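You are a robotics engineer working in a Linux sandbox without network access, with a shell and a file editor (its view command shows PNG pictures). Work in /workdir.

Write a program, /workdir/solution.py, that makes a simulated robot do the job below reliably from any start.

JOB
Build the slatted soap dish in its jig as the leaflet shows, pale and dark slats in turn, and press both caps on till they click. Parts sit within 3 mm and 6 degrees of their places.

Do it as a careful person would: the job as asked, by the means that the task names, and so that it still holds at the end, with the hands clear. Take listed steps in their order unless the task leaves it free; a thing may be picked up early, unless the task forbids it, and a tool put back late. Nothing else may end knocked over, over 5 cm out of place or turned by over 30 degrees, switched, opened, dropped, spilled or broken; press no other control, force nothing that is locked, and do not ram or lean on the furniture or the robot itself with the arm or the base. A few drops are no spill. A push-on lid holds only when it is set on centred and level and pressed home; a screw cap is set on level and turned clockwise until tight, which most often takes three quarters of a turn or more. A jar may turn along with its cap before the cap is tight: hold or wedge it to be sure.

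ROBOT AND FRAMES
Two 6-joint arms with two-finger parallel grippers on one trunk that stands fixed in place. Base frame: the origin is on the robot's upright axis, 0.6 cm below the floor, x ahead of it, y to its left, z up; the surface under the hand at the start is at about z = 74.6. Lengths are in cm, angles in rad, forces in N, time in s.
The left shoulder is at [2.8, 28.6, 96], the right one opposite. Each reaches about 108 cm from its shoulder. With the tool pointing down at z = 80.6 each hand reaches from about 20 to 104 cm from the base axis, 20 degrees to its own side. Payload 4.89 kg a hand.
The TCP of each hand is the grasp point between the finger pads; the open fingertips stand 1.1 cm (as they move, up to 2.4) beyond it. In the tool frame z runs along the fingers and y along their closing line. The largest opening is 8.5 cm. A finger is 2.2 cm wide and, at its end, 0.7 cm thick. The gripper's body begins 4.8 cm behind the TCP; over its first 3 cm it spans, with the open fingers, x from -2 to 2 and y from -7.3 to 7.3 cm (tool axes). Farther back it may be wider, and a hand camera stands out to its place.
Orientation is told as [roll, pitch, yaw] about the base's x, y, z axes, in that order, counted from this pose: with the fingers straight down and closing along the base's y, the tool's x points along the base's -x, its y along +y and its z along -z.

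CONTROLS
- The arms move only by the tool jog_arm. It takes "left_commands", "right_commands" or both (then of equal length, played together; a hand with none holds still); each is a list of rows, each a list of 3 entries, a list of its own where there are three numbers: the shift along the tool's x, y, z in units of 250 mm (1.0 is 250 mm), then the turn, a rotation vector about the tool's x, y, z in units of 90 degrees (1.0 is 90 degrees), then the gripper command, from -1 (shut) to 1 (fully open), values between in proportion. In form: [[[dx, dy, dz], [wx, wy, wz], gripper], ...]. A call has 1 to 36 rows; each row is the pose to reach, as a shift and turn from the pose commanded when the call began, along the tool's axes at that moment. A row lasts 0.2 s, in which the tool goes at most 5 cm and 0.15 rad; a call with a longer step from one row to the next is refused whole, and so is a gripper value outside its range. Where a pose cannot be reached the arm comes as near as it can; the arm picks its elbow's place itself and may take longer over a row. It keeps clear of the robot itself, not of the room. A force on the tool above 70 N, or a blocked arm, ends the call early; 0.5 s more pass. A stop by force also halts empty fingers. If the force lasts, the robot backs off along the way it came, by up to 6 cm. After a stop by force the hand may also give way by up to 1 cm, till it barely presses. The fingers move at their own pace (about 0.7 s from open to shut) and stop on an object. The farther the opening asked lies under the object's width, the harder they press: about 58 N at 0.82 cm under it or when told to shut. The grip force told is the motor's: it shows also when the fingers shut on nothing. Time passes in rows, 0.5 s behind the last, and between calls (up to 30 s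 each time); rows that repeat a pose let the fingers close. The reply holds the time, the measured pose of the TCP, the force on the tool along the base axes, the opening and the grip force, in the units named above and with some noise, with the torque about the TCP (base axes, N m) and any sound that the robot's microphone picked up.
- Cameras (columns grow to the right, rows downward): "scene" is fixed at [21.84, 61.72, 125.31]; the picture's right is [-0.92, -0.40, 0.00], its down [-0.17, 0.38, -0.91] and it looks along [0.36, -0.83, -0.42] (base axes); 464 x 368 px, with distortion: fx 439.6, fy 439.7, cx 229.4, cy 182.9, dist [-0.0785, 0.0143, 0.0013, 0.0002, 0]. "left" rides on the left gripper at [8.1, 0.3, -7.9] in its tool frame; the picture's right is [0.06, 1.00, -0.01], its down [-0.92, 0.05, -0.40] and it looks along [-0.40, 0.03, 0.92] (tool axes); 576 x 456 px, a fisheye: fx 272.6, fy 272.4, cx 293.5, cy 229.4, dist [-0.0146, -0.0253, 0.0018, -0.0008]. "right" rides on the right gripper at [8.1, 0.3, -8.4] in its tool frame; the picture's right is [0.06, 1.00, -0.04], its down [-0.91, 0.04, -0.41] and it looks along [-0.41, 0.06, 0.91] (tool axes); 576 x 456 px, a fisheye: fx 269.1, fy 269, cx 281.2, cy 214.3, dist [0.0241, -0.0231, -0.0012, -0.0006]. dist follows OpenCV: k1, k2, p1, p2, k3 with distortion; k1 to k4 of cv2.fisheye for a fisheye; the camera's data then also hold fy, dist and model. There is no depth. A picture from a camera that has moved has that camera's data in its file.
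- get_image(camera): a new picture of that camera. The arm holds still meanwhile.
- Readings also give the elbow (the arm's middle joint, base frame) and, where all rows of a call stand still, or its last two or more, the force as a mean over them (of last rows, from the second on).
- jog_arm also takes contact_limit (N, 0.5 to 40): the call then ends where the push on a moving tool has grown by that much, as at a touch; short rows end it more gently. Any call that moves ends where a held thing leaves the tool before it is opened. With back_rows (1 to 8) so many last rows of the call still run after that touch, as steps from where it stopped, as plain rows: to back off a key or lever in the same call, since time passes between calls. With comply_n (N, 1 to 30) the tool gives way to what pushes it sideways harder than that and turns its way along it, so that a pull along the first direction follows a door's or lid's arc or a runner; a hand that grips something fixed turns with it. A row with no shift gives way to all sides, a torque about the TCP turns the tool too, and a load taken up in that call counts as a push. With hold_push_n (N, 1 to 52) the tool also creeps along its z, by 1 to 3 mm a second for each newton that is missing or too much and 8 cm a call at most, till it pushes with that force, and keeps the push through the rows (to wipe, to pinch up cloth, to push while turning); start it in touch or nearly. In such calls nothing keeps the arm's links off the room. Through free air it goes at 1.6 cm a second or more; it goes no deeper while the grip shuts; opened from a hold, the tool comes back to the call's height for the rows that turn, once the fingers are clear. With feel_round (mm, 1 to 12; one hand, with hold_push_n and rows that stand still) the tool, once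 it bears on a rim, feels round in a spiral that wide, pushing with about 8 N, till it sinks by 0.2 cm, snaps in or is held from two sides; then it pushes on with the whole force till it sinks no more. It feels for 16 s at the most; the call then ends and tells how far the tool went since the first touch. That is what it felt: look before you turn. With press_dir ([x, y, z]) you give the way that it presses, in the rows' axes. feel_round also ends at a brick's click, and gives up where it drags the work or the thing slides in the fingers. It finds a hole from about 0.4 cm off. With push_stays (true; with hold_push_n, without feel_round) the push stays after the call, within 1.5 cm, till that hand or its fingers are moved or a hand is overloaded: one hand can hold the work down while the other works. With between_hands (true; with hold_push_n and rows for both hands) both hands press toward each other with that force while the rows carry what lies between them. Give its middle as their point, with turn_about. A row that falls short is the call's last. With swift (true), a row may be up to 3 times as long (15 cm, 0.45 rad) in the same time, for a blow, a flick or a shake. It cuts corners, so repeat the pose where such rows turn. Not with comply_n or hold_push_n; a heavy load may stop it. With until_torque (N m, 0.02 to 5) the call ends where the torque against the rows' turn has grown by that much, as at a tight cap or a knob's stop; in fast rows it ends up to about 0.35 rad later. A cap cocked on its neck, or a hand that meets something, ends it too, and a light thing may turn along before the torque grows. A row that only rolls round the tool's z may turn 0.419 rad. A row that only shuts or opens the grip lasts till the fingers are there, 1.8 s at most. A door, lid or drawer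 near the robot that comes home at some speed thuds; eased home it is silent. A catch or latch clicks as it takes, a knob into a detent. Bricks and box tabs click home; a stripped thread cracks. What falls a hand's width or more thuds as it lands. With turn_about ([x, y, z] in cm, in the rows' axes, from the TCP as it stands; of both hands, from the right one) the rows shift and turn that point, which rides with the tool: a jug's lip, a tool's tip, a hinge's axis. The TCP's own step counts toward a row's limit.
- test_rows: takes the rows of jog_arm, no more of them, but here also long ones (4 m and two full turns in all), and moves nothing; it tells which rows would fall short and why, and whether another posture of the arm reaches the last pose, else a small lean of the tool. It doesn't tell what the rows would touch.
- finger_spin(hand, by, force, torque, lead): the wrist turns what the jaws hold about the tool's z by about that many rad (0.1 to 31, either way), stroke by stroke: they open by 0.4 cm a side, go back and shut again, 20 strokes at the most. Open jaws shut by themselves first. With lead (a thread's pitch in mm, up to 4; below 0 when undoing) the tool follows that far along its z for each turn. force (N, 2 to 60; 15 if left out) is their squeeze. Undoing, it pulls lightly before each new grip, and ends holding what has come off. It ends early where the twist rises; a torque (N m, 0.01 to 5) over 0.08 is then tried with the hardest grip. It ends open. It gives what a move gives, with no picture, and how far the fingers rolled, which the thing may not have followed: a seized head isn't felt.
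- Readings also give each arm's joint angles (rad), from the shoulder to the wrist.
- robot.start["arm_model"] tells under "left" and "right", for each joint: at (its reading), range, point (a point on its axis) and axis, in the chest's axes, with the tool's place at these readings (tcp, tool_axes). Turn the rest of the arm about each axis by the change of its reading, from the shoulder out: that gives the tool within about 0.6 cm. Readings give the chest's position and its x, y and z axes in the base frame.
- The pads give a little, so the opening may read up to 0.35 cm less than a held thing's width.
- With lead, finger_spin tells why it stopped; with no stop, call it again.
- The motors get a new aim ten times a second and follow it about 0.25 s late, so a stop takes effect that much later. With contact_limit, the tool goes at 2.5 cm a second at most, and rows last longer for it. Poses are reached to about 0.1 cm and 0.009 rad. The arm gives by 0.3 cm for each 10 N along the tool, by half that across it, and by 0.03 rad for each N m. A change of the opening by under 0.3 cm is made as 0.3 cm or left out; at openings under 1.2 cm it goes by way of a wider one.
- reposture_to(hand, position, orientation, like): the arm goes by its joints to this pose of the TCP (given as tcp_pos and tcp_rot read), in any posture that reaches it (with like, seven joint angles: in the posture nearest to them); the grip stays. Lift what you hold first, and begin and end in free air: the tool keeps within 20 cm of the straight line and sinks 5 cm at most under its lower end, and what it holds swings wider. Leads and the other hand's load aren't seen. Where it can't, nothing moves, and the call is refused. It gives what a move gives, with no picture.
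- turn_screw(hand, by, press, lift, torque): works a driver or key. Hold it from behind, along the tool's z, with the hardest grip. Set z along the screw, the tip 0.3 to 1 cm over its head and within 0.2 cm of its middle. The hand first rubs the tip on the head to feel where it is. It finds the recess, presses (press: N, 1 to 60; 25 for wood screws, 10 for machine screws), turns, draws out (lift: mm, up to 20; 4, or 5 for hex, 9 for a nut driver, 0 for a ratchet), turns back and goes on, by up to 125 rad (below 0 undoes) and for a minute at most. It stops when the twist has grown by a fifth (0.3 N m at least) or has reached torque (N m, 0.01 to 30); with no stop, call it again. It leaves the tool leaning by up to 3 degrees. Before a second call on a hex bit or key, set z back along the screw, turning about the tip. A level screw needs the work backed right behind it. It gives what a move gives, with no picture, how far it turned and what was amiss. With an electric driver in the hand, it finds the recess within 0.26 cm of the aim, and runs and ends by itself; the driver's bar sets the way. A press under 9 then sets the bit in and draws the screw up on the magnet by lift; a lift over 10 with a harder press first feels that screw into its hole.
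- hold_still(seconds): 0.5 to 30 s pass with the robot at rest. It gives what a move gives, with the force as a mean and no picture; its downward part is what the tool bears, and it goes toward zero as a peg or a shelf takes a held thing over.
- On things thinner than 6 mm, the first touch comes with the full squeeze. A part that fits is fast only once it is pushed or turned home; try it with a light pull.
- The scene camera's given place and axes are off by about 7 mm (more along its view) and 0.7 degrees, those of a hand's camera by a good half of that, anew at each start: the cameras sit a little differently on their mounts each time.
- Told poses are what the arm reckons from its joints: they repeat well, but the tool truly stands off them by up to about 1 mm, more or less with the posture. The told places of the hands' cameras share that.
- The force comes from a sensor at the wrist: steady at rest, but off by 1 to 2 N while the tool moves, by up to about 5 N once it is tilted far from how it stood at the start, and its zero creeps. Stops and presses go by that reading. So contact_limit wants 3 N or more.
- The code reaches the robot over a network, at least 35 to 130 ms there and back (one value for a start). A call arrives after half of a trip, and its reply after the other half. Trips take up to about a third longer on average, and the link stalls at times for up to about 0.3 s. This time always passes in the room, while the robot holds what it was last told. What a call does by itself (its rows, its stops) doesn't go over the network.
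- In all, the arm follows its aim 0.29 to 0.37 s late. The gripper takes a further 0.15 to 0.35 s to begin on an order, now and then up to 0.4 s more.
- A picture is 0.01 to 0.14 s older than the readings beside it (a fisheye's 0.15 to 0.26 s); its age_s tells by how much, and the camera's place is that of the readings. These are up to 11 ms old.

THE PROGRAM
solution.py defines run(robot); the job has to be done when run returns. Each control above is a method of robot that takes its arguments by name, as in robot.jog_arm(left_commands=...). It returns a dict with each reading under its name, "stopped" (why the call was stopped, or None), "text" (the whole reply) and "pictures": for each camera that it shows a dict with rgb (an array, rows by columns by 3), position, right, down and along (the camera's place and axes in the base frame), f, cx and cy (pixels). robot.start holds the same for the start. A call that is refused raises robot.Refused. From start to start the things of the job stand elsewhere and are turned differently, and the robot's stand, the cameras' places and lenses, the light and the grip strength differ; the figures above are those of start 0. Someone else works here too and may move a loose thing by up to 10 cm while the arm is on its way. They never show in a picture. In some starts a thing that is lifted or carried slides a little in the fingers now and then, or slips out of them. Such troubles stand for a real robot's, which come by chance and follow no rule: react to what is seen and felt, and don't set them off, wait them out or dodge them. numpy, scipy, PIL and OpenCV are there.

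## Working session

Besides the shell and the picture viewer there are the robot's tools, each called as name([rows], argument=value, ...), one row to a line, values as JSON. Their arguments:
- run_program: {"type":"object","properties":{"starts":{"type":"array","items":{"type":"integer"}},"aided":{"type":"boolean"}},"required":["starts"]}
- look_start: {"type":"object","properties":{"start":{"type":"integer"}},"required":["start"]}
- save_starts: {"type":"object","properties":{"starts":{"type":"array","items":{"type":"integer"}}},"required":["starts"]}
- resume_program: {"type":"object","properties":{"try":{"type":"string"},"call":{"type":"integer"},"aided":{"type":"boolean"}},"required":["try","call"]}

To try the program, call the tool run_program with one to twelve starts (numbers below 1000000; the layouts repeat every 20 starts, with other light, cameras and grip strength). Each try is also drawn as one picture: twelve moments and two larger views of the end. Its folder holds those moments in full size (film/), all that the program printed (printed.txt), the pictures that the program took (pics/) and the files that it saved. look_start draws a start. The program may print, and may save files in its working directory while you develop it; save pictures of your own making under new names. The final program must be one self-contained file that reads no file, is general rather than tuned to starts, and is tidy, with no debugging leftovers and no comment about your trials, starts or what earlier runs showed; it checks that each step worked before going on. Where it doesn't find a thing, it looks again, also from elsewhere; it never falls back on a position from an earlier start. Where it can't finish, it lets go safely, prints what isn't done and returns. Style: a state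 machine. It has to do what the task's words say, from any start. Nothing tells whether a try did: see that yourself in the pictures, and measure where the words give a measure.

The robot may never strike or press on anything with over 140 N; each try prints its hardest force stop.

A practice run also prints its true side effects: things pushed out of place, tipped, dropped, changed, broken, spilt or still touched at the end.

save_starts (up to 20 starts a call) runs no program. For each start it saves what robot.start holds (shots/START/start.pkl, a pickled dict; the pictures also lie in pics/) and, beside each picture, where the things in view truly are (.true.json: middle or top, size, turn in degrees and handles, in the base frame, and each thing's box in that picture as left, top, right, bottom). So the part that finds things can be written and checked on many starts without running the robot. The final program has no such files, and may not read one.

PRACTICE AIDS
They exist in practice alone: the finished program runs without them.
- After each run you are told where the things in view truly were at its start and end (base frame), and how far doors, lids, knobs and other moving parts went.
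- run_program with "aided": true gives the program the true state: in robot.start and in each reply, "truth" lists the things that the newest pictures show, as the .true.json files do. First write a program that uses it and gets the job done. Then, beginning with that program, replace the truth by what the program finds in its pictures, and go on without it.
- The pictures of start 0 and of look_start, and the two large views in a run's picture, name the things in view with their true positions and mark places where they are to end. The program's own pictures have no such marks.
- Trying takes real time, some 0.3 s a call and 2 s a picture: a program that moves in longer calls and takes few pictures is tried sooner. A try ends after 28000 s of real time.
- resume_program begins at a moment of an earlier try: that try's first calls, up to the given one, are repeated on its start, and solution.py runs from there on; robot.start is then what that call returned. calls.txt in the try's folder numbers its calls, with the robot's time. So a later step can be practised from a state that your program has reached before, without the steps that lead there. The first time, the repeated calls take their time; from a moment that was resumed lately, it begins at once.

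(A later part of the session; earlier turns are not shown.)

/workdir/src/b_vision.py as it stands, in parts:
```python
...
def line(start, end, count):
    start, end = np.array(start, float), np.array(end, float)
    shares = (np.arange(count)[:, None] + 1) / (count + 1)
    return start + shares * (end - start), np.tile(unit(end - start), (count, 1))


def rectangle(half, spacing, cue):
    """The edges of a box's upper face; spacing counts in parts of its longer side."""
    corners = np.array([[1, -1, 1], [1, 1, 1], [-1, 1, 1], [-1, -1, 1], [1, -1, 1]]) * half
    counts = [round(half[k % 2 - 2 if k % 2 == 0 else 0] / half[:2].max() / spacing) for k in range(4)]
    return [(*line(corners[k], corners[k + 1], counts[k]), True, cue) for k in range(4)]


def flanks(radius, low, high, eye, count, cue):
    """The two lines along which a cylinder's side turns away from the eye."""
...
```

View /workdir/v/a.png

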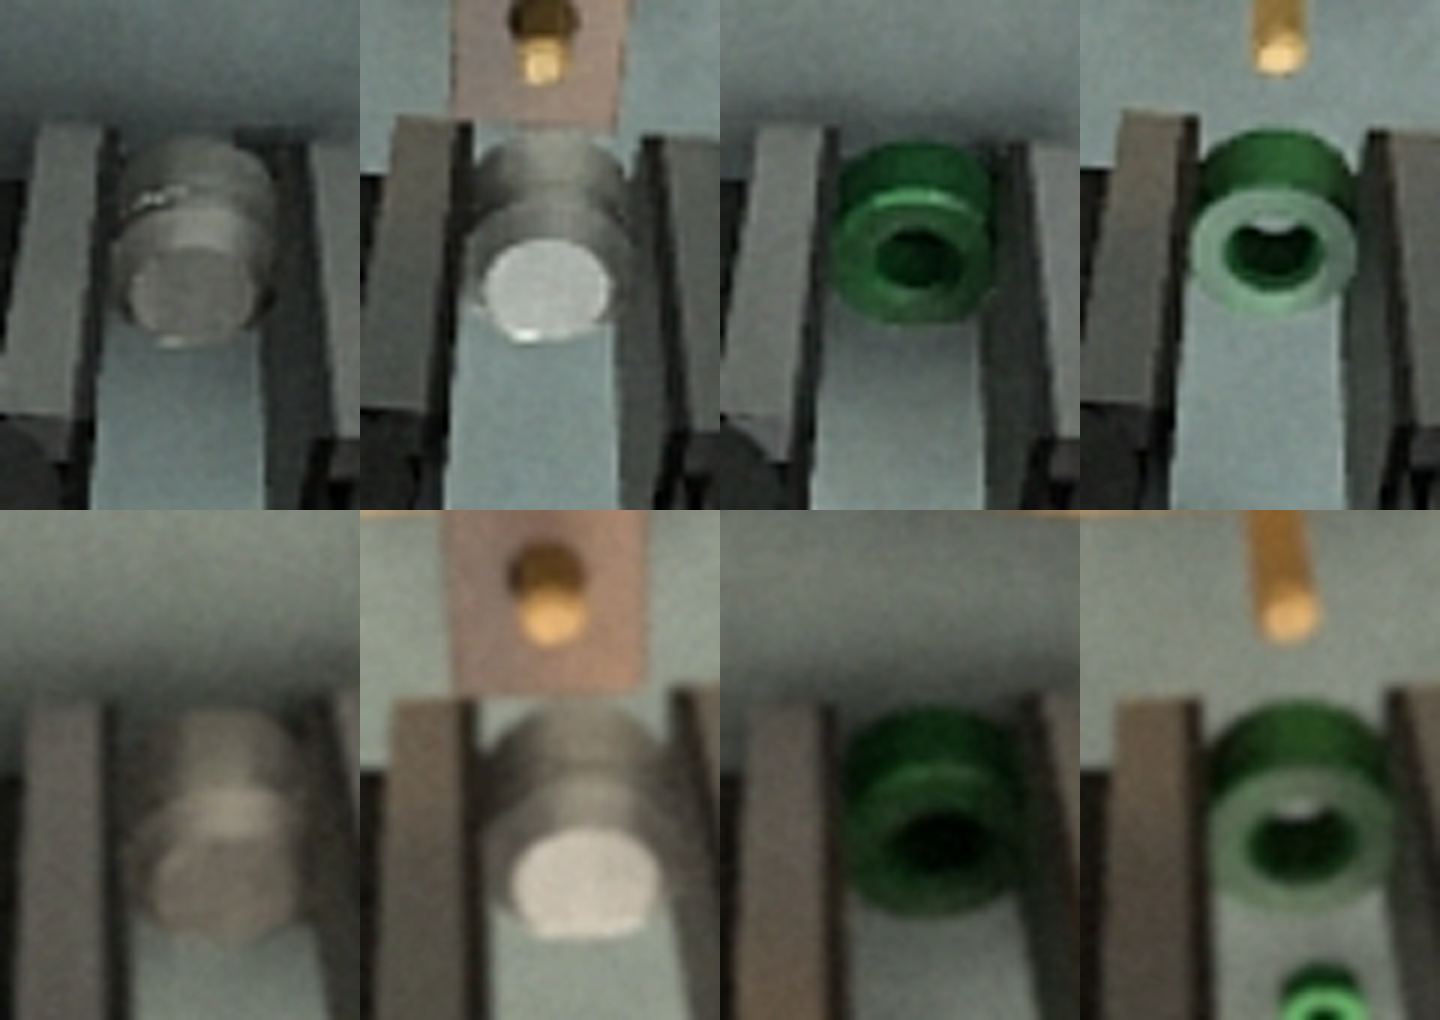

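```bash
cd /workdir; ls; ls dev src runs; cat src/a_shapes.py; cat src/b_vision.py
```

```text
dev
lay.py
pics
runs
shots
solution.py
src
start0
summ.py
summ.txt
v
dev:
aided1.py
cam0.py
cmp.py
collect.py
common.py
lib0.py
lib1.py
mont.py
show.py
t1.py
t2.py
t3.py

runs:
002_start2
003_start0
005_start0
006_start0
006_start1
006_start2
006_start3
006_start4
006_start5
006_start6
006_start7
006_start8
006_start9
007_start14
007_start24
007_start33
007_start34
008_start33
009_start4

src:
a_shapes.py
b_vision.py
"""Builds the slatted soap dish in its jig, as a state machine.

The right hand builds.  It finds the jig, calibrates its camera on it and then,
for each step of the leaflet, finds a part, takes it, measures it between the
fingers, threads it on the dowels and looks whether it sits.  A part that lies
awkwardly is first laid on a free spot of the board, by the left hand if the
right one cannot reach it.  Lengths are in cm, angles in rad, forces in N.
"""
import copy
import itertools
from dataclasses import dataclass, replace
from enum import Enum, auto

import cv2
import numpy as np
from scipy.spatial.transform import Rotation

# ---------------------------------------------------------------- the kit

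BEAD, PALE, DARK, CAP = "bead", "pale slat", "dark slat", "cap"
SLATS = (PALE, DARK)

# Nominal sizes.  The kit's own scale is measured on the jig.
SIZE = {BEAD: (1.6, 1.6, 0.9), PALE: (11.0, 2.0, 1.0), DARK: (11.0, 2.0, 1.0),
        CAP: (1.6, 1.6, 1.35)}
BOARD_SIZE = (34.0, 84.0, 0.9)
JIG_SIZE = (5.8, 14.8, 1.3)
BASE_TOP = 1.6          # top of the dowelled slat over the board
DOWEL_TOP = 10.07
DOWEL_OFFSET = 4.0
DOWEL_RADIUS = 0.3
SLAT_HOLE, BEAD_HOLE = 0.375, 0.44
CAP_FLAT, CAP_BEVEL = 0.6, 0.3

# The leaflet: each step's part and its dowel (0 for both).
LEAFLET = [(BEAD, 1), (BEAD, -1), (PALE, 0), (BEAD, 1), (BEAD, -1), (DARK, 0)] * 2
LEAFLET += [(CAP, 1), (CAP, -1)]

# ---------------------------------------------------------------- geometry

UP = np.array([0.0, 0.0, 1.0])


def turn(vector):
    return cv2.Rodrigues(np.asarray(vector, float))[0]


def turn_z(angle):
    return turn([0.0, 0.0, angle])


def unit(vector):
    return vector / (np.linalg.norm(vector, axis=-1, keepdims=True) + 1e-12)


def wrap(angle):
    return (angle + np.pi) % (2 * np.pi) - np.pi


def apart(a, b):
    """The distance of two points as seen from above."""
    return float(np.hypot(a[0] - b[0], a[1] - b[1]))


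def bearing(vector):
    return float(np.arctan2(vector[1], vector[0]))


@dataclass(eq=False)
class Body:
    """A box, or a cylinder about its z axis; half holds half its sizes."""
    kind: str
    pos: np.ndarray
    rot: np.ndarray
    half: np.ndarray

    @property
    def is_round(self):
        return self.kind in (BEAD, CAP, "dowel")

    @property
    def tilt(self):
        return float(np.arccos(np.clip(self.rot[2, 2], -1, 1)))

    def local(self, points):
        return (points - self.pos) @ self.rot

    def world(self, points):
        return self.pos + np.asarray(points) @ self.rot.T

    def corners(self):
        return self.world(np.array(list(itertools.product((-1, 1), repeat=3))) * self.half)

    def extent(self, direction):
        """How far the body reaches from its middle along a direction."""
        along = np.abs(direction @ self.rot)
        if self.is_round:
            return float(self.half[0] * np.hypot(*along[:2]) + self.half[2] * along[2])
        return float(along @ self.half)

    def distance(self, points):
        """The signed distance of points from the surface."""
        q = np.abs(self.local(points))
        if self.is_round:
            q = np.stack([np.hypot(q[..., 0], q[..., 1]), q[..., 2]], -1) - self.half[1:]
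        else:
            q = q - self.half
        return np.linalg.norm(np.maximum(q, 0), axis=-1) + np.minimum(q.max(-1), 0)


class Jig:
    """The jig and its board.  The origin lies on the board under the jig's middle,
    with x away from the robot and y along the dowels' line."""

    def __init__(self, pos, yaw, scale, shifts=(0, 0, 0, 0)):
        self.pos, self.yaw, self.scale = np.array(pos, float), yaw, scale
        self.rot = turn_z(yaw)
        self.shifts = np.array(shifts, float)   # the dowels' play: x and y of each

    def local(self, points):
        return (points - self.pos) @ self.rot

    def world(self, points):
        return self.pos + np.asarray(points, float) @ self.rot.T

    def height(self, level):
        return self.pos[2] + level * self.scale

    def block(self, kind, size, foot, y=0.0):
        middle = np.array([0.0, y, foot + size[2] / 2]) * self.scale
        return Body(kind, self.world(middle), self.rot, np.array(size) * self.scale / 2)

    def board(self):
        return self.block("board", BOARD_SIZE, -BOARD_SIZE[2])

    def frame(self):
        return self.block("jig", JIG_SIZE, 0.0)

    def stack(self, level):
        return self.block("stack", (SIZE[DARK][1], SIZE[DARK][0], level), 0.0)

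    def dowel(self, side, foot=0.0):
        size = (2 * DOWEL_RADIUS, 2 * DOWEL_RADIUS, DOWEL_TOP - foot)
        body = self.block("dowel", size, foot, side * DOWEL_OFFSET)
        body.pos = body.pos + self.rot[:, :2] @ (self.shifts[:2] if side > 0 else self.shifts[2:])
        return body

    def ground(self, pos):
        """The height of the board, or of the table beside it, under a point."""
        board = self.board()
        on_board = np.all(np.abs(board.local(pos)[:2]) < board.half[:2] + 0.1)
        return self.height(0.0 if on_board else -BOARD_SIZE[2])

    def part(self, kind, pos, rot):
        return Body(kind, np.array(pos, float), rot, np.array(SIZE[kind]) * self.scale / 2)


# ---------------------------------------------------------------- pictures

ANY = np.zeros(3)                       # edge cues: the colour that ends at an edge
WOOD = np.array([1.0, 0.0, -1.0])
BRIGHT_WOOD = np.array([1.0, 0.0, -0.4])
CONTRAST = np.array([[0.33, 0.34, 0.33], [1.0, -1.0, 0.0], [0.5, 0.5, -1.0]])


class View:
    """A hand camera's picture, in neutral colours, with its fisheye geometry."""

    def __init__(self, picture, fingertips):
        rgb = np.asarray(picture["rgb"], np.float32)
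        rows, columns = rgb.shape[:2]
        middle = np.log(rgb[:rows * 5 // 9:3, columns // 5:-columns // 5:3] + 4).reshape(-1, 3)
        self.rgb = rgb / np.exp(np.median(middle - middle[:, 1:2], axis=0))
        self.grey = float(np.exp(np.median(middle[:, 1])))
        self.eye = np.array(picture["position"], float)
        u, _, v = np.linalg.svd(np.column_stack([picture[k] for k in ("right", "down", "along")]))
        self.axes = u @ v
        self.focal = np.array([picture["f"], picture.get("fy", picture["f"])])
        self.centre = np.array([picture["cx"], picture["cy"]])
        self.lens = np.append(np.asarray(picture["dist"], float)[::-1], 1.0)
        self.finger_row = self.project(fingertips)[:, 1].min() - 12

    def corrected(self, mount):
        """This view from a camera that is shifted and turned in its own axes."""
        view = copy.copy(self)
        view.eye = self.eye + self.axes @ mount[:3]
        view.axes = self.axes @ turn(mount[3:])
        return view

    def project(self, points):
        q = (points - self.eye) @ self.axes
        radius = np.hypot(q[..., 0], q[..., 1]) + 1e-9
        angle = np.minimum(np.arctan2(radius, q[..., 2]), 1.3)
        bent = angle * np.polyval(self.lens, angle ** 2)
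        return self.centre + self.focal * q[..., :2] * (bent / radius)[..., None]

    def shows(self, pixels, by_fingers=False):
        """Which pixels lie in the picture and, unless by_fingers, clear of the gripper."""
        rows, columns = self.rgb.shape[:2]
        u, v = pixels[..., 0], pixels[..., 1]
        in_circle = np.linalg.norm((pixels - self.centre) / self.focal, axis=-1) < 0.97
        last_row = rows - 4 if by_fingers else self.finger_row
        return in_circle & (u > 3) & (u < columns - 4) & (v > 3) & (v < last_row)

    def sample(self, pixels):
        grid = np.asarray(pixels, np.float32).reshape(len(pixels), -1, 2)
        colours = cv2.remap(self.rgb, grid, None, cv2.INTER_LINEAR, borderMode=cv2.BORDER_REPLICATE)
        return colours.reshape(pixels.shape[:-1] + (3,))

    def colours(self, points):
        return self.sample(self.project(points))

    def onto(self, points, z):
        """Where the lines of sight through points meet a height."""
        rays = points - self.eye
        return self.eye + rays * ((z - self.eye[2]) / np.minimum(rays[..., 2:], -0.5))


def greenness(rgb):
    return np.log((rgb[..., 1] + 6) / (np.maximum(rgb[..., 0], rgb[..., 2]) + 6))


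def woodiness(rgb):
    red, green, blue = np.moveaxis(np.log(rgb + 6), -1, 0)
    return np.minimum(red - blue, 2.2 * (red - green))


# ---------------------------------------------------------------- fitting shapes to edges
# An outline is a list of edges, each (points, tangents, which are visible, cue).


def rim(radius, middle, count=24):
    angles = np.arange(count) * 2 * np.pi / count
    spokes = np.column_stack([np.cos(angles), np.sin(angles), np.zeros(count)])
    return middle + radius * spokes, spokes[:, [1, 0, 2]] * [-1, 1, 0], spokes


def line(start, end, count):
    start, end = np.array(start, float), np.array(end, float)
    shares = (np.arange(count)[:, None] + 1) / (count + 1)
    return start + shares * (end - start), np.tile(unit(end - start), (count, 1))


def rectangle(half, spacing, cue):
    """The edges of a box's upper face; spacing counts in parts of its longer side."""
    corners = np.array([[1, -1, 1], [1, 1, 1], [-1, 1, 1], [-1, -1, 1], [1, -1, 1]]) * half
    counts = [round(half[k % 2 - 2 if k % 2 == 0 else 0] / half[:2].max() / spacing) for k in range(4)]
    return [(*line(corners[k], corners[k + 1], counts[k]), True, cue) for k in range(4)]


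def flanks(radius, low, high, eye, count, cue):
    """The two lines along which a cylinder's side turns away from the eye."""
    away = np.hypot(eye[0], eye[1])
    edges = []
    for side in (1, -1):
        angle = bearing(eye) + side * np.arccos(min(radius / away, 1.0))
        foot = radius * np.array([np.cos(angle), np.sin(angle), 0.0])
        ends = [foot + low * UP, foot + high * UP][::side]
        edges.append((*line(*ends, count), away > 0.25 * abs(eye[2]), cue))
    return edges


def round_outline(part, eye):
    radius, height = part.half[0], part.half[2]
    scale = 2 * radius / SIZE[part.kind][0]
    edges = flanks(radius, -height, height, eye, 2, ANY)
    for end in (1, -1):
        face_seen = end * eye[2] > height
        bevelled = part.kind == CAP and end > 0
        level = height - CAP_BEVEL * scale if bevelled else end * height
        points, tangents, spokes = rim(radius, level * UP)
        facing = spokes @ eye - radius
        if bevelled:
            seen = facing + 0.5 * max(eye[2], 0) > 0
        else:
            seen = face_seen | (facing > 0)
        edges.append((points, tangents, seen, ANY))
        inner = (CAP_FLAT if bevelled else BEAD_HOLE) * scale
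        edges.append((*rim(inner, end * height * UP)[:2], end * unit(eye)[2] > 0.3, ANY))
    return edges


def slat_outline(part):
    if part.tilt > 1.2:     # on its edge, the narrow face is uppermost
        onto_edge = turn([-np.pi / 2 * np.sign(part.rot[2, 1]), 0, 0]).T
        return [(points @ onto_edge, tangents @ onto_edge, seen, cue)
                for points, tangents, seen, cue in rectangle(part.half[[0, 2, 1]], 1 / 33, ANY)]
    scale = 2 * part.half[0] / SIZE[part.kind][0]
    holes = [rim(SLAT_HOLE * scale, np.array([side * DOWEL_OFFSET * scale, 0, part.half[2]]), 14)
             for side in (1, -1)]
    return rectangle(part.half, 1 / 33, ANY) + [(*hole[:2], True, ANY) for hole in holes]


def dowel_outline(dowel, eye):
    radius, top = dowel.half[0], dowel.half[2]
    points, tangents, spokes = rim(0.62 * radius, top * UP)
    far = spokes @ unit(eye * [1, 1, 0]) < -0.6
    return flanks(radius, -top, top - 0.15, eye, 14, WOOD) + [(points, tangents, far, BRIGHT_WOOD)]


def outline(body, eye):
    if body.kind == "jig":
        return rectangle(body.half, 1 / 30, BRIGHT_WOOD)
    if body.kind == "dowel":
        return dowel_outline(body, eye)
    return round_outline(body, eye) if body.is_round else slat_outline(body)


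def trace(bodies, view, by_fingers=False):
    """The bodies' outlines in a view: pixels, outward normals, visibility and cues."""
    points, ahead, seen, cues = [], [], [], []
    for body in bodies:
        for edge, tangents, visible, cue in outline(body, body.local(view.eye)):
            points.append(body.world(edge))
            ahead.append(body.world(edge + 0.02 * tangents))
            seen.append(np.broadcast_to(visible, len(edge)))
            cues.append(np.broadcast_to(cue, edge.shape))
    pixels = view.project(np.vstack(points))
    normals = unit(view.project(np.vstack(ahead)) - pixels)[:, ::-1] * [-1, 1]
    return pixels, normals, np.concatenate(seen) & view.shows(pixels, by_fingers), np.vstack(cues)


def find_edges(view, pixels, normals, cues, reach):
    """For each pixel, the offset along its normal to the likeliest edge, and its clarity."""
    offsets = np.arange(-reach - 1.5, reach + 1.6, 0.5)
    across = pixels[:, None] + offsets[:, None] * normals[:, None]
    along = (normals[:, ::-1] * [1, -1])[:, None]
    profile = sum(view.sample(across + k * along) for k in (-1, 0, 1)) / 3
    fall = (profile[:, :-4] + profile[:, 1:-3] - profile[:, 3:-1] - profile[:, 4:]) / view.grey
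    strength = np.where(cues.any(1)[:, None], np.einsum("nkc,nc->nk", fall, cues),
                        np.linalg.norm(fall @ CONTRAST.T, axis=-1))
    before, here, after = strength[:, :-2], strength[:, 1:-1], strength[:, 2:]
    offsets = offsets[3:-3]
    merit = here * (here >= before) * (here > after) / (1 + (offsets / reach) ** 2)
    best = np.arange(len(pixels)), merit.argmax(1)
    bend = np.minimum(before[best] + after[best] - 2 * here[best], -1e-6)
    between = np.clip(0.25 * (before[best] - after[best]) / bend, -0.25, 0.25)
    return offsets[best[1]] + between, np.clip((merit[best] - 0.05) / 0.15, 0, 1)


def fit_edges(views, model, spread, reaches):
    """Finds the deviations x, each within about its spread, at which model(x, view) lies on
    the views' edges.  Returns them and the share of the outline that lies on an edge."""
    spread = np.array(spread, float)
    x, support = np.zeros(len(spread)), 0.0
    for reach in reaches:
        slopes, misses, weights = [], [], []
        for view in views:
            pixels, normals, seen, cues = model(x, view)
            moved = [model(x + step, view)[0] - pixels for step in 1e-3 * np.diag(spread)]
            slopes.append(np.einsum("knc,nc->nk", np.array(moved), normals)[seen] / 1e-3)
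            miss, clarity = find_edges(view, pixels, normals, cues, reach)
            misses.append(miss[seen])
            weights.append(clarity[seen])
        slope, miss, clarity = np.vstack(slopes), np.concatenate(misses), np.concatenate(weights)
        if len(miss) < 10:
            return x, 0.0
        left, noise = miss, 0.2 + 0.15 * reach
        for softness in (4, 2, 1, 1):
            weight = clarity / (noise ** 2 + (left / softness) ** 2) / 2
            step = np.linalg.solve(slope.T * weight @ slope + np.eye(len(x)),
                                   slope.T * weight @ miss - x / spread)
            left = miss - slope @ step
        x = x + step * spread
        support = float(np.mean(clarity / (1 + (left / 0.8) ** 4)))
    return x, support


def fit_jig(views, jig, known=False):
    """Fits the jig and the camera's true seat on its mount to views that are not corrected."""
    def jig_at(x):
        return Jig(jig.pos + x[6:9], jig.yaw + x[9], jig.scale + x[10], jig.shifts + x[11:])

    def model(x, view):
        trial = jig_at(x)
        bodies = [trial.frame(), trial.dowel(1, 6.0), trial.dowel(-1, 6.0)]
        return trace(bodies, view.corrected(x[:6]))

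    freedom = np.array([1.5, 1.5, 1.5, 0.1, 0.05] + [0.05] * 4) * (0.01 if known else 1.0)
    x, support = fit_edges(views, model, [0.4] * 3 + [0.007] * 3 + list(freedom),
                           (14, 10, 6, 3, 2, 1.5, 1.5))
    return jig_at(x), x[:6], support


def fit_part(views, guess, shift=0.4, swing=0.2):
    """The pose near a guess at which a part best fits the views, and its support."""
    def part_at(x):
        return replace(guess, pos=guess.pos + x[:3], rot=guess.rot @ turn([*x[3:], 0.0][:3]))

    spread = [shift] * 3 + [swing] * (2 if guess.is_round else 3)
    reaches = (3, 2, 1.5, 1.5) if guess.is_round else (7, 5, 3, 2, 1.5)
    x, support = fit_edges(views, lambda x, view: trace([part_at(x)], view), spread, reaches)
    return part_at(x), support


# ---------------------------------------------------------------- spotting things


class Plan:
    """A view as seen from straight above, on a level plane."""

    def __init__(self, view, middle, radius, pitch):
        self.view, self.pitch = view, pitch
        steps = np.arange(-radius, radius, pitch)
        self.points = middle + np.stack(np.broadcast_arrays(steps[:, None], steps, 0.0), -1)
        pixels = view.project(self.points)
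        self.rgb = view.sample(pixels)
        self.seen = view.shows(pixels).astype(np.uint8)

    def cells(self, points):
        corner = self.points[0, 0]
        return (self.view.onto(points, corner[2]) - corner)[..., :2] / self.pitch

    def hide(self, body, margin):
        grown = replace(body, half=body.half + margin)
        hull = cv2.convexHull(np.round(self.cells(grown.corners())[:, ::-1]).astype(np.int32))
        cv2.fillConvexPoly(self.seen, hull, 0)

    def shows(self, points):
        cells = np.round(self.cells(points)).astype(int)
        inside = np.all((cells >= 0) & (cells < len(self.seen)))
        return bool(inside and self.seen[cells[..., 0], cells[..., 1]].all())

    def patch(self, radius, yaw=0.0):
        """How far the cells of a kernel lie along and across a direction."""
        steps = np.arange(-round(radius / self.pitch), round(radius / self.pitch) + 1) * self.pitch
        x, y = steps[:, None], steps
        return np.abs(x * np.cos(yaw) + y * np.sin(yaw)), np.abs(y * np.cos(yaw) - x * np.sin(yaw))

    def peak(self, score):
        """The best score, and the middle of the cells about it that come near it."""
        cell = np.unravel_index(score.argmax(), score.shape)
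        window = tuple(slice(max(k - 6, 0), k + 7) for k in cell)
        weight = np.maximum(score[window] - 0.85 * score[cell], 0) + 1e-9
        return float(score[cell]), np.average(self.points[window], (0, 1), np.dstack([weight] * 3))

    def near(self, pos, radius):
        return np.linalg.norm(self.points - pos, axis=-1) < radius


def mean_over(image, kernel, minus=None):
    weights = kernel / kernel.sum() - (0 if minus is None else minus / minus.sum())
    return cv2.filter2D(image.astype(np.float32), -1, weights.astype(np.float32),
                        borderType=cv2.BORDER_CONSTANT)


def ramp(values, low, high):
    return np.clip((values - low) / (high - low), 0, 1)


def spot_jig(view, z):
    """The middle and yaw of a wooden slab of the jig's size with a dark inlay, or None."""
    plan = Plan(view, np.array([view.eye[0] + 15, view.eye[1], z]), 45, 0.25)
    wood = ramp(woodiness(plan.rgb), 0.2, 0.32) * plan.seen
    light = plan.rgb[..., 1] / view.grey
    best, found = 0.55, None
    for yaw in np.radians(np.arange(-90, 90, 3)):
        x, y = plan.patch(10, yaw)
        edge = np.maximum(x - JIG_SIZE[0] / 2, y - JIG_SIZE[1] / 2) + 0.15
        score = mean_over(wood, edge < 0, (edge > 0) & (edge < 1))
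        score *= mean_over(light, (edge < -0.3) & (edge > -1.5), edge < -2.1) > 0.12
        if score.max() > best:
            best, pos = plan.peak(score)
            found = pos, yaw
    return found


def spot_beads(plan):
    distance = np.hypot(*plan.patch(1))
    score = mean_over(ramp(greenness(plan.rgb), 0.1, 0.22) * plan.seen, distance < 0.85)
    while score.max() > 0.33:
        pos = plan.peak(score)[1]
        score[plan.near(pos, 1.45)] = 0
        yield BEAD, pos, 0.0


def spot_caps(plan, board_grey):
    """Round white spots that are brighter than all that lies about them."""
    white = np.log(cv2.GaussianBlur(plan.rgb.min(-1), (0, 0), 0.17 / plan.pitch) + 4)
    distance = np.hypot(*plan.patch(1.8))
    around = cv2.dilate(white, (np.abs(distance - 1.55) < 0.6 * plan.pitch).astype(np.uint8))
    score = (white - around) * plan.seen * (white > np.log(1.4 * board_grey))
    score *= woodiness(plan.rgb) < 0.22
    while score.max() > 0.06:
        pos = plan.peak(score)[1]
        score[plan.near(pos, 1.5)] = 0
        yield CAP, pos, 0.0


def spot_slats(plan, board_grey, scale):
    wood = np.where(plan.seen, ramp(woodiness(plan.rgb), 0.17, 0.28), 0.25)
    half_length = SIZE[PALE][0] * scale / 2
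    yaws, scores = np.radians(np.arange(-90, 90, 4)), []
    for yaw in yaws:
        x, y = plan.patch(7, yaw)
        bar = (x < half_length) & (y < 0.8)
        border = (x < half_length + 0.8) & (y < 1.9) & ((x > half_length + 0.1) | (y > 1.3))
        scores.append(0.4 * mean_over(wood, bar) + 0.6 * mean_over(wood, bar, border))
    scores = np.array(scores)
    for _ in range(30):
        k = scores.max((1, 2)).argmax()
        score, pos = plan.peak(scores[k])
        if score < 0.5:
            return
        scores[:, plan.near(pos, 1.5)] = 0
        x, y = np.moveaxis(np.abs((plan.points - pos) @ turn_z(yaws[k]))[..., :2], -1, 0)
        bar = (x < half_length) & (y < 0.7)
        if np.mean(wood[bar] > 0.5) > 0.5:
            light = np.percentile(plan.rgb[bar & (wood > 0.5), 1], 70)
            yield PALE if light > 1.06 * board_grey else DARK, pos, yaws[k]
            taken = (x < half_length + 0.8) & (y < 1.4)
            wood[taken] = scores[:, taken] = 0


def board_grey(view, jig):
    """How bright the bare board is in a view."""
    steps = itertools.product(np.arange(-14, 15, 1.5), np.arange(-37, 38, 1.5), [0.0])
    pixels = view.project(jig.world(list(steps)))
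    pixels = pixels[view.shows(pixels)]
    return float(np.median(view.sample(pixels)[:, 1])) if len(pixels) > 20 else view.grey


def spot_parts(view, jig, fixtures, radius=24):
    """The loose parts in a view, laid flat on the ground, and the plan that shows them."""
    plan = Plan(view, np.array([*view.eye[:2], jig.pos[2] + 0.7]), radius, 0.15)
    board = jig.board()
    plan.seen[jig.local(plan.points)[..., 0] > board.half[0] + 1.5] = 0     # the leaflet's pictures
    for body in fixtures:
        plan.hide(body, 0.2)
    grey, parts = board_grey(view, jig), []
    found = [*spot_beads(plan), *spot_caps(plan, grey), *spot_slats(plan, grey, jig.scale)]
    for kind, pos, yaw in found:
        part = jig.part(kind, pos, turn_z(yaw))
        ground = jig.ground(pos)
        part.pos = view.onto(pos, ground + (1.8 if kind == CAP else 1.2) * part.half[2])
        part.pos[2] = ground + part.half[2]
        parts.append(part)
    return parts, plan
```

```bash
cd /workdir; cat dev/common.py dev/t3.py; cat dev/lib1.py; cat dev/aided1.py
```

```text
import sys,time;sys.path.insert(0,'dev')
from show import *
exec(open('src/a_shapes.py').read()+open('src/b_vision.py').read(),sys.modules[__name__].__dict__)
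np.set_printoptions(precision=3,suppress=True,linewidth=200)
def mkview(sh):
    return View(sh['pic'],sh['p']+np.array([[1.1,y,2.4] for y in(-3,0,3)])@sh['R'].T)
def draw(view,bodies,sc=4,pad=12,fingers=False,gain=1.0):
    px,n,seen,_=trace(bodies,view,fingers)
    lo=np.maximum(px.min(0).astype(int)-pad,0);hi=px.max(0).astype(int)+pad
    im=up(view.rgb[lo[1]:hi[1],lo[0]:hi[0]]*gain,sc).clip(0,255).astype(np.uint8).copy()
    for p,m in zip(px[seen],n[seen]):
        q=(p-lo+0.5)*sc-0.5
        cv2.circle(im,tuple(np.round(q*16).astype(int)),14,(255,0,255),-1,cv2.LINE_AA,4)
    return im
from common import *
CAL={}
for s in range(10):
    L=load(f'006_start{s}');S=L['shots'];J=[t for t in L['things'] if 'board' in t['name']][0]
    sc=J['size'][0]/84;true=np.array(J['centre'][:2]+[J['foot_top_z'][0]+0.9*sc])
    t=time.time();r=spot_jig(mkview(S[0]),76.3)
    V=[mkview(x) for x in S if x['tag']=='jig']
    r2=spot_jig(V[0],76.3);t1=time.time()
    jig,m,sup=fit_jig(V,Jig(r2[0]-[0,0,1.3],r2[1],0.97))
    _,ml,supl=fit_jig([mkview(x) for x in S if x['tag']=='jigleft'],jig,True)
    print(s,(r[0]-true)[:2].round(1),(r2[0]-true)[:2].round(1),jig.pos-true,f"yaw {np.degrees(jig.yaw)-J['yaw']-90:.2f} sc {jig.scale/sc:.4f}",jig.shifts,m,f'{sup:.2f} {supl:.2f} {t1-t:.1f}s {time.time()-t1:.1f}s')
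    CAL[s]=(jig,m,ml)
pickle.dump(CAL,open('dev/cal.pkl','wb'))
mont([draw(v.corrected(m),[jig.frame(),jig.dowel(1,6),jig.dowel(-1,6)],3) for v in V[:6]],3)
import numpy as np, cv2, pickle
from scipy.spatial.transform import Rotation as Rot
R0=np.diag([-1.,1.,-1.])
def Rrpy(r): return Rot.from_euler('xyz',r).as_matrix()@R0
class Arm:
    def __init__(s,robot,name):
        s.r=robot;s.n=name;s.g=1.0;s.take(robot.start)
        s.g=min(1,s.open/4.25-1)
        s.cp=s.p.copy();s.cR=s.R.copy()
    def take(s,d):
        s.d=d;s.p=np.array(d[s.n+'_tcp_pos']);s.R=Rrpy(d[s.n+'_tcp_rot']);s.F=np.array(d[s.n+'_wrist_force']);s.open=d[s.n+'_opening']
    def rows(s,p,R,g,step=4.5,n=None):
        dp=s.cR.T@(np.array(p)-s.cp);w=Rot.from_matrix(s.cR.T@R).as_rotvec()
        n=n or max(1,int(np.ceil(max(np.linalg.norm(dp)/step,np.linalg.norm(w)/0.14))))
        return [[list(dp*k/n/25),list(w*k/n/(np.pi/2)),g] for k in range(1,n+1)]
    def go(s,p=None,R=None,op=None,step=4.5,hold=0,**kw):
        p=s.cp if p is None else np.array(p,float);R=s.cR if R is None else R
        if op is not None: s.g=float(np.clip(op/4.25-1,-1,1))
        rows=s.rows(p,R,s.g,step);rows+= [rows[-1]]*hold
        d=s.r.jog_arm(**{s.n+'_commands':rows},**kw);s.take(d)
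        s.cp=p.copy();s.cR=R.copy()
        if d['stopped']: s.cp=s.p.copy();s.cR=s.R.copy()
        return d
    def pic(s,cam=None):
        d=s.r.get_image(camera=cam or s.n);LOG.append(d);pickle.dump(LOG,open('log.pkl','wb'));return d
LOG=[]
import numpy as np, cv2, pickle
from scipy.spatial.transform import Rotation as Rot
R0=np.diag([-1.,1.,-1.])
def Rrpy(r): return Rot.from_euler('xyz',r).as_matrix()@R0
class Arm:
    def __init__(s,robot,name):
        s.r=robot;s.n=name;s.g=1.0;s.take(robot.start)
        s.g=min(1,s.open/4.25-1)
        s.cp=s.p.copy();s.cR=s.R.copy()
    def take(s,d):
        s.d=d;s.p=np.array(d[s.n+'_tcp_pos']);s.R=Rrpy(d[s.n+'_tcp_rot']);s.F=np.array(d[s.n+'_wrist_force']);s.open=d[s.n+'_opening']
    def rows(s,p,R,g,step=4.5,n=None):
        dp=s.cR.T@(np.array(p)-s.cp);w=Rot.from_matrix(s.cR.T@R).as_rotvec()
        n=n or max(1,int(np.ceil(max(np.linalg.norm(dp)/step,np.linalg.norm(w)/0.14))))
        return [[list(dp*k/n/25),list(w*k/n/(np.pi/2)),g] for k in range(1,n+1)]
    def go(s,p=None,R=None,op=None,step=4.5,hold=0,**kw):
        p=s.cp if p is None else np.array(p,float);R=s.cR if R is None else R
        if op is not None: s.g=float(np.clip(op/4.25-1,-1,1))
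        rows=s.rows(p,R,s.g,step);rows+= [rows[-1]]*hold
        d=s.r.jog_arm(**{s.n+'_commands':rows},**kw);s.take(d)
        s.cp=p.copy();s.cR=R.copy()
        if d['stopped']: s.cp=s.p.copy();s.cR=s.R.copy()
        return d
    def pic(s,cam=None):
        d=s.r.get_image(camera=cam or s.n);LOG.append(d);pickle.dump(LOG,open('log.pkl','wb'));return d
LOG=[]
OUT=[]
def shot(a,tag,**kw):
    d=a.r.get_image(camera=a.n)
    OUT.append(dict(tag=tag,hand=a.n,pic=d['pictures'][a.n],truth=d['truth'],p=a.p,R=a.R,cp=a.cp,open=a.open,stopped=a.d['stopped'],q=a.d[a.n+'_joint angles'],**kw))
    return d['truth']
def Rz(a): return Rot.from_euler('z',a).as_matrix()
def sdist(p,t):
    a=np.radians(t['yaw']);d=p[:2]-t['centre'][:2];q=np.abs(Rz(-a)[:2,:2]@d)
    h=np.array(t['size'][:2])/2
    if t['name']=='dowelled slat': h=h+1.9
    if h[0]<1: return np.linalg.norm(d)-h[0]
    q=q-h;return np.linalg.norm(np.maximum(q,0))+min(q.max(),0)
def say(a,m):
    extra={k:v for k,v in a.d.items() if not k.startswith(('left','right','chest','text','truth','pict','clock','stopped'))}
    print(f"  {m}: t{a.d['clock']} p{a.p} F{a.F} op{a.open} gf{a.d[a.n+'_grip_force']}",(a.d['stopped'] or '')[:90],extra or '')
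def run(robot):
  try: run2(robot)
  finally: pickle.dump(dict(start=robot.start,shots=OUT),open('log.pkl','wb'))
def run2(robot):
    a=Arm(robot,'right');l=Arm(robot,'left')
    l.go([45,48,105],Rrpy([0,0,0]))
    a.go([66,-20,102],Rrpy([0,0,0]),hold=2);T=shot(a,'first')
    J=[t for t in T if t['name']=='dowelled slat'][0];s=J['size'][0]/11
    zb=J['foot_top_z'][0]-0.6*s
    c=np.array(J['centre'][:2]+[zb]);jy=np.radians(J['yaw']);M=Rz(jy+np.pi/2);u=Rz(jy)[:,0]
    for off,r in [((0,0,15.5),(0,0,0)),((0,0,15.5),(0,0,1.57)),((0,0,17),(0,0,2.5)),((-2,5,17),(-0.45,0,0)),((-2,-5,17),(0.45,0,0)),((-4,0,15),(0,-0.3,0)),((0,0,15.5),(0,0,-1.57))]:
        a.go(c+M@off,M@Rrpy(r),hold=2);shot(a,'jig')
    tip=zb+10.1*s;H=tip+2.4+2.5;level=zb+1.6*s
    todo=[t for t in T if t['name'] in('spacer bead','dowel cap','pale slat','dark slat')]
    seq=[]
    for n in ('pale slat','dark slat')*2: seq+=[('spacer bead',-1),('spacer bead',1),(n,0)]
    seq+=[('dowel cap',-1),('dowel cap',1)]
    for name,side in seq:
        best=None
        for t in todo:
            if t['name']!=name: continue
            ys=np.radians(np.arange(-90,91,10)) if side else [(np.radians(t['yaw'])+np.pi/2)%np.pi-np.pi/2]
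            for y in ys:
                pts=[np.array(t['centre'])+Rz(y)@[i,j,0] for i in(-1.1,0,1.1) for j in(-2.2,-1.3,1.3,2.2)]
                cl=min(sdist(p,o) for p in pts for o in todo+[J] if o is not t)
                cl=min(cl,*[np.linalg.norm((np.array(t['centre'])+Rz(y)@[0,j,0]-c-k*4*s*u)[:2])-2.3 for j in np.arange(-6,7) for k in(-1,1)])
                sc=min(cl,1)-abs(y)*0.02
                if best is None or sc>best[0]: best=(sc,t,y)
        _,t,y=best;todo.remove(t);print(name,side,t['centre'],round(best[0],2))
        a.go([*t['centre'][:2],H],Rrpy([0,0,y]),op=t['size'][1]+1.0,hold=1)
        T=shot(a,'over')
        t2=min([q for q in T if q['name']==name],key=lambda q:np.linalg.norm(np.array(q['centre'])-t['centre']))
        if np.linalg.norm(np.array(t2['centre'])-t['centre'])>0.3: print('MOVED',t2)
        t=t2;P=np.array([*t['centre'][:2],t['centre'][2]-t['size'][2]/2])
        a.go(P+[0,0,4.5]);a.go(P+[0,0,2.5],step=0.4,contact_limit=5);say(a,'down')
        a.go(op=0,hold=2);say(a,'shut');shot(a,'grip',name=name)
        a.go([*P[:2],H]);say(a,'lift')
        D=c+side*4*s*u;Ry=Rrpy([0,0,jy+np.pi])
        a.go([*D[:2],H],Ry,hold=2);say(a,'over')
        T=shot(a,'held',name=name)
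        h=max([q for q in T if q['name']==name],key=lambda q:q['centre'][2]);print('  held',np.round(np.array(h['centre'])-a.p,2),h['tilt'],h['yaw'])
        off=np.array(h['centre'])-a.p
        if np.linalg.norm(off)>4: print('LOST');return
        z0=tip-off[2]+t['size'][2]/2
        a.go([*(a.cp+D-h['centre'])[:2],z0+0.4])
        ok=False
        p0=a.cp.copy()
        for dx,dy in((0,0),(.15,0),(-.15,0),(0,.15),(0,-.15)):
            if dx or dy: a.go(p0+[dx,dy,0])
            a.go(a.cp-[0,0,1.2],step=0.12,contact_limit=3);say(a,f'thread depth {z0-a.p[2]:.2f}')
            if not a.d['stopped'] or name=='dowel cap' and z0-a.p[2]>0.25: ok=True;break
            a.go([*a.cp[:2],z0+0.4])
        if not ok: return
        zf=z0-(tip-level)
        if name=='dowel cap':
            shot(a,'capon')
            for k in range(14):
                a.go(a.cp-[0,0,0.15],hold=2);say(a,f'press gap {a.p[2]-zf:.2f}')
                if a.F[2]>45: break
            a.go([*a.cp[:2],a.p[2]])
        else:
            a.go([*a.cp[:2],zf-0.3],step=0.4,contact_limit=4);say(a,f'lower gap {a.p[2]-zf:.2f}')
        shot(a,'low',name=name)
        a.go(op=t['size'][1]+1.0,hold=2);say(a,'open')
        a.go([*a.cp[:2],H])
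        if side>=0:
            a.go(c+M@[-6,0,15],M@Rrpy([0,-0.3,0]),op=8.5,hold=2);T=shot(a,'check')
            print('  ',[(q['name'][:8],np.round(M.T@(np.array(q['centre'])-c),1).tolist(),q['tilt']) for q in T if np.linalg.norm((np.array(q['centre'])-c)[:2])<4.6 and (q['centre'][2]>level or 'dowelled' in q['name'])])
            level+=(0.9 if side else 1.0)*s
```

```bash
cd /workdir; cat dev/show.py; python - <<'E'
import re
s=open('src/b_vision.py').read()
old=s[s.index('def rectangle('):s.index('def flanks(')]
new='''def rectangle(half, count, cue):
    """The edges of a box's upper face, with count points on each longer side."""
    corners = np.array([[1, -1, 1], [1, 1, 1], [-1, 1, 1], [-1, -1, 1], [1, -1, 1]]) * half
    counts = np.round(count * half[[1, 0, 1, 0]] / half[:2].max()).astype(int)
    return [(*line(corners[k], corners[k + 1], counts[k]), True, cue) for k in range(4)]


'''
s=s.replace(old,new).replace('1 / 33','33').replace('1 / 30','30')
open('src/b_vision.py','w').write(s)
E
time python dev/t3.py
```

```text
import pickle,sys,numpy as np,cv2
def load(r): return pickle.load(open(f'runs/{r}/log.pkl','rb'))
def mont(ims,n,out='v/a.png'):
    h=max(i.shape[0] for i in ims);w=max(i.shape[1] for i in ims)
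    m=np.zeros((h*((len(ims)+n-1)//n),w*n,3),np.uint8)
    for k,i in enumerate(ims): m[k//n*h:k//n*h+i.shape[0],k%n*w:k%n*w+i.shape[1]]=np.clip(i,0,255)
    cv2.imwrite(out,m[...,::-1])
def up(i,s): return cv2.resize(np.asarray(i),None,fx=s,fy=s,interpolation=cv2.INTER_CUBIC)
0 [-0.6  0.2] [-0.4  0.2] [-0.045  0.061 -0.16 ] yaw 0.39 sc 1.0317 [-0.    -0.079  0.001  0.074] [-0.194  0.084 -0.396 -0.009  0.002 -0.005] 0.84 0.72 1.1s 0.6sTraceback (most recent call last):
  File "/workdir/dev/t3.py", line 11, in <module>
    print(s,(r[0]-true)[:2].round(1),(r2[0]-true)[:2].round(1),jig.pos-true,f"yaw {np.degrees(jig.yaw)-J['yaw']-90:.2f} sc {jig.scale/sc:.4f}",jig.shifts,m,f'{sup:.2f} {supl:.2f} {t1-t:.1f}s {time.time()-t1:.1f}s')
             ~^^^
TypeError: 'NoneType' object is not subscriptable

real	0m3.863s
user	0m3.824s
sys	0m0.117s
```

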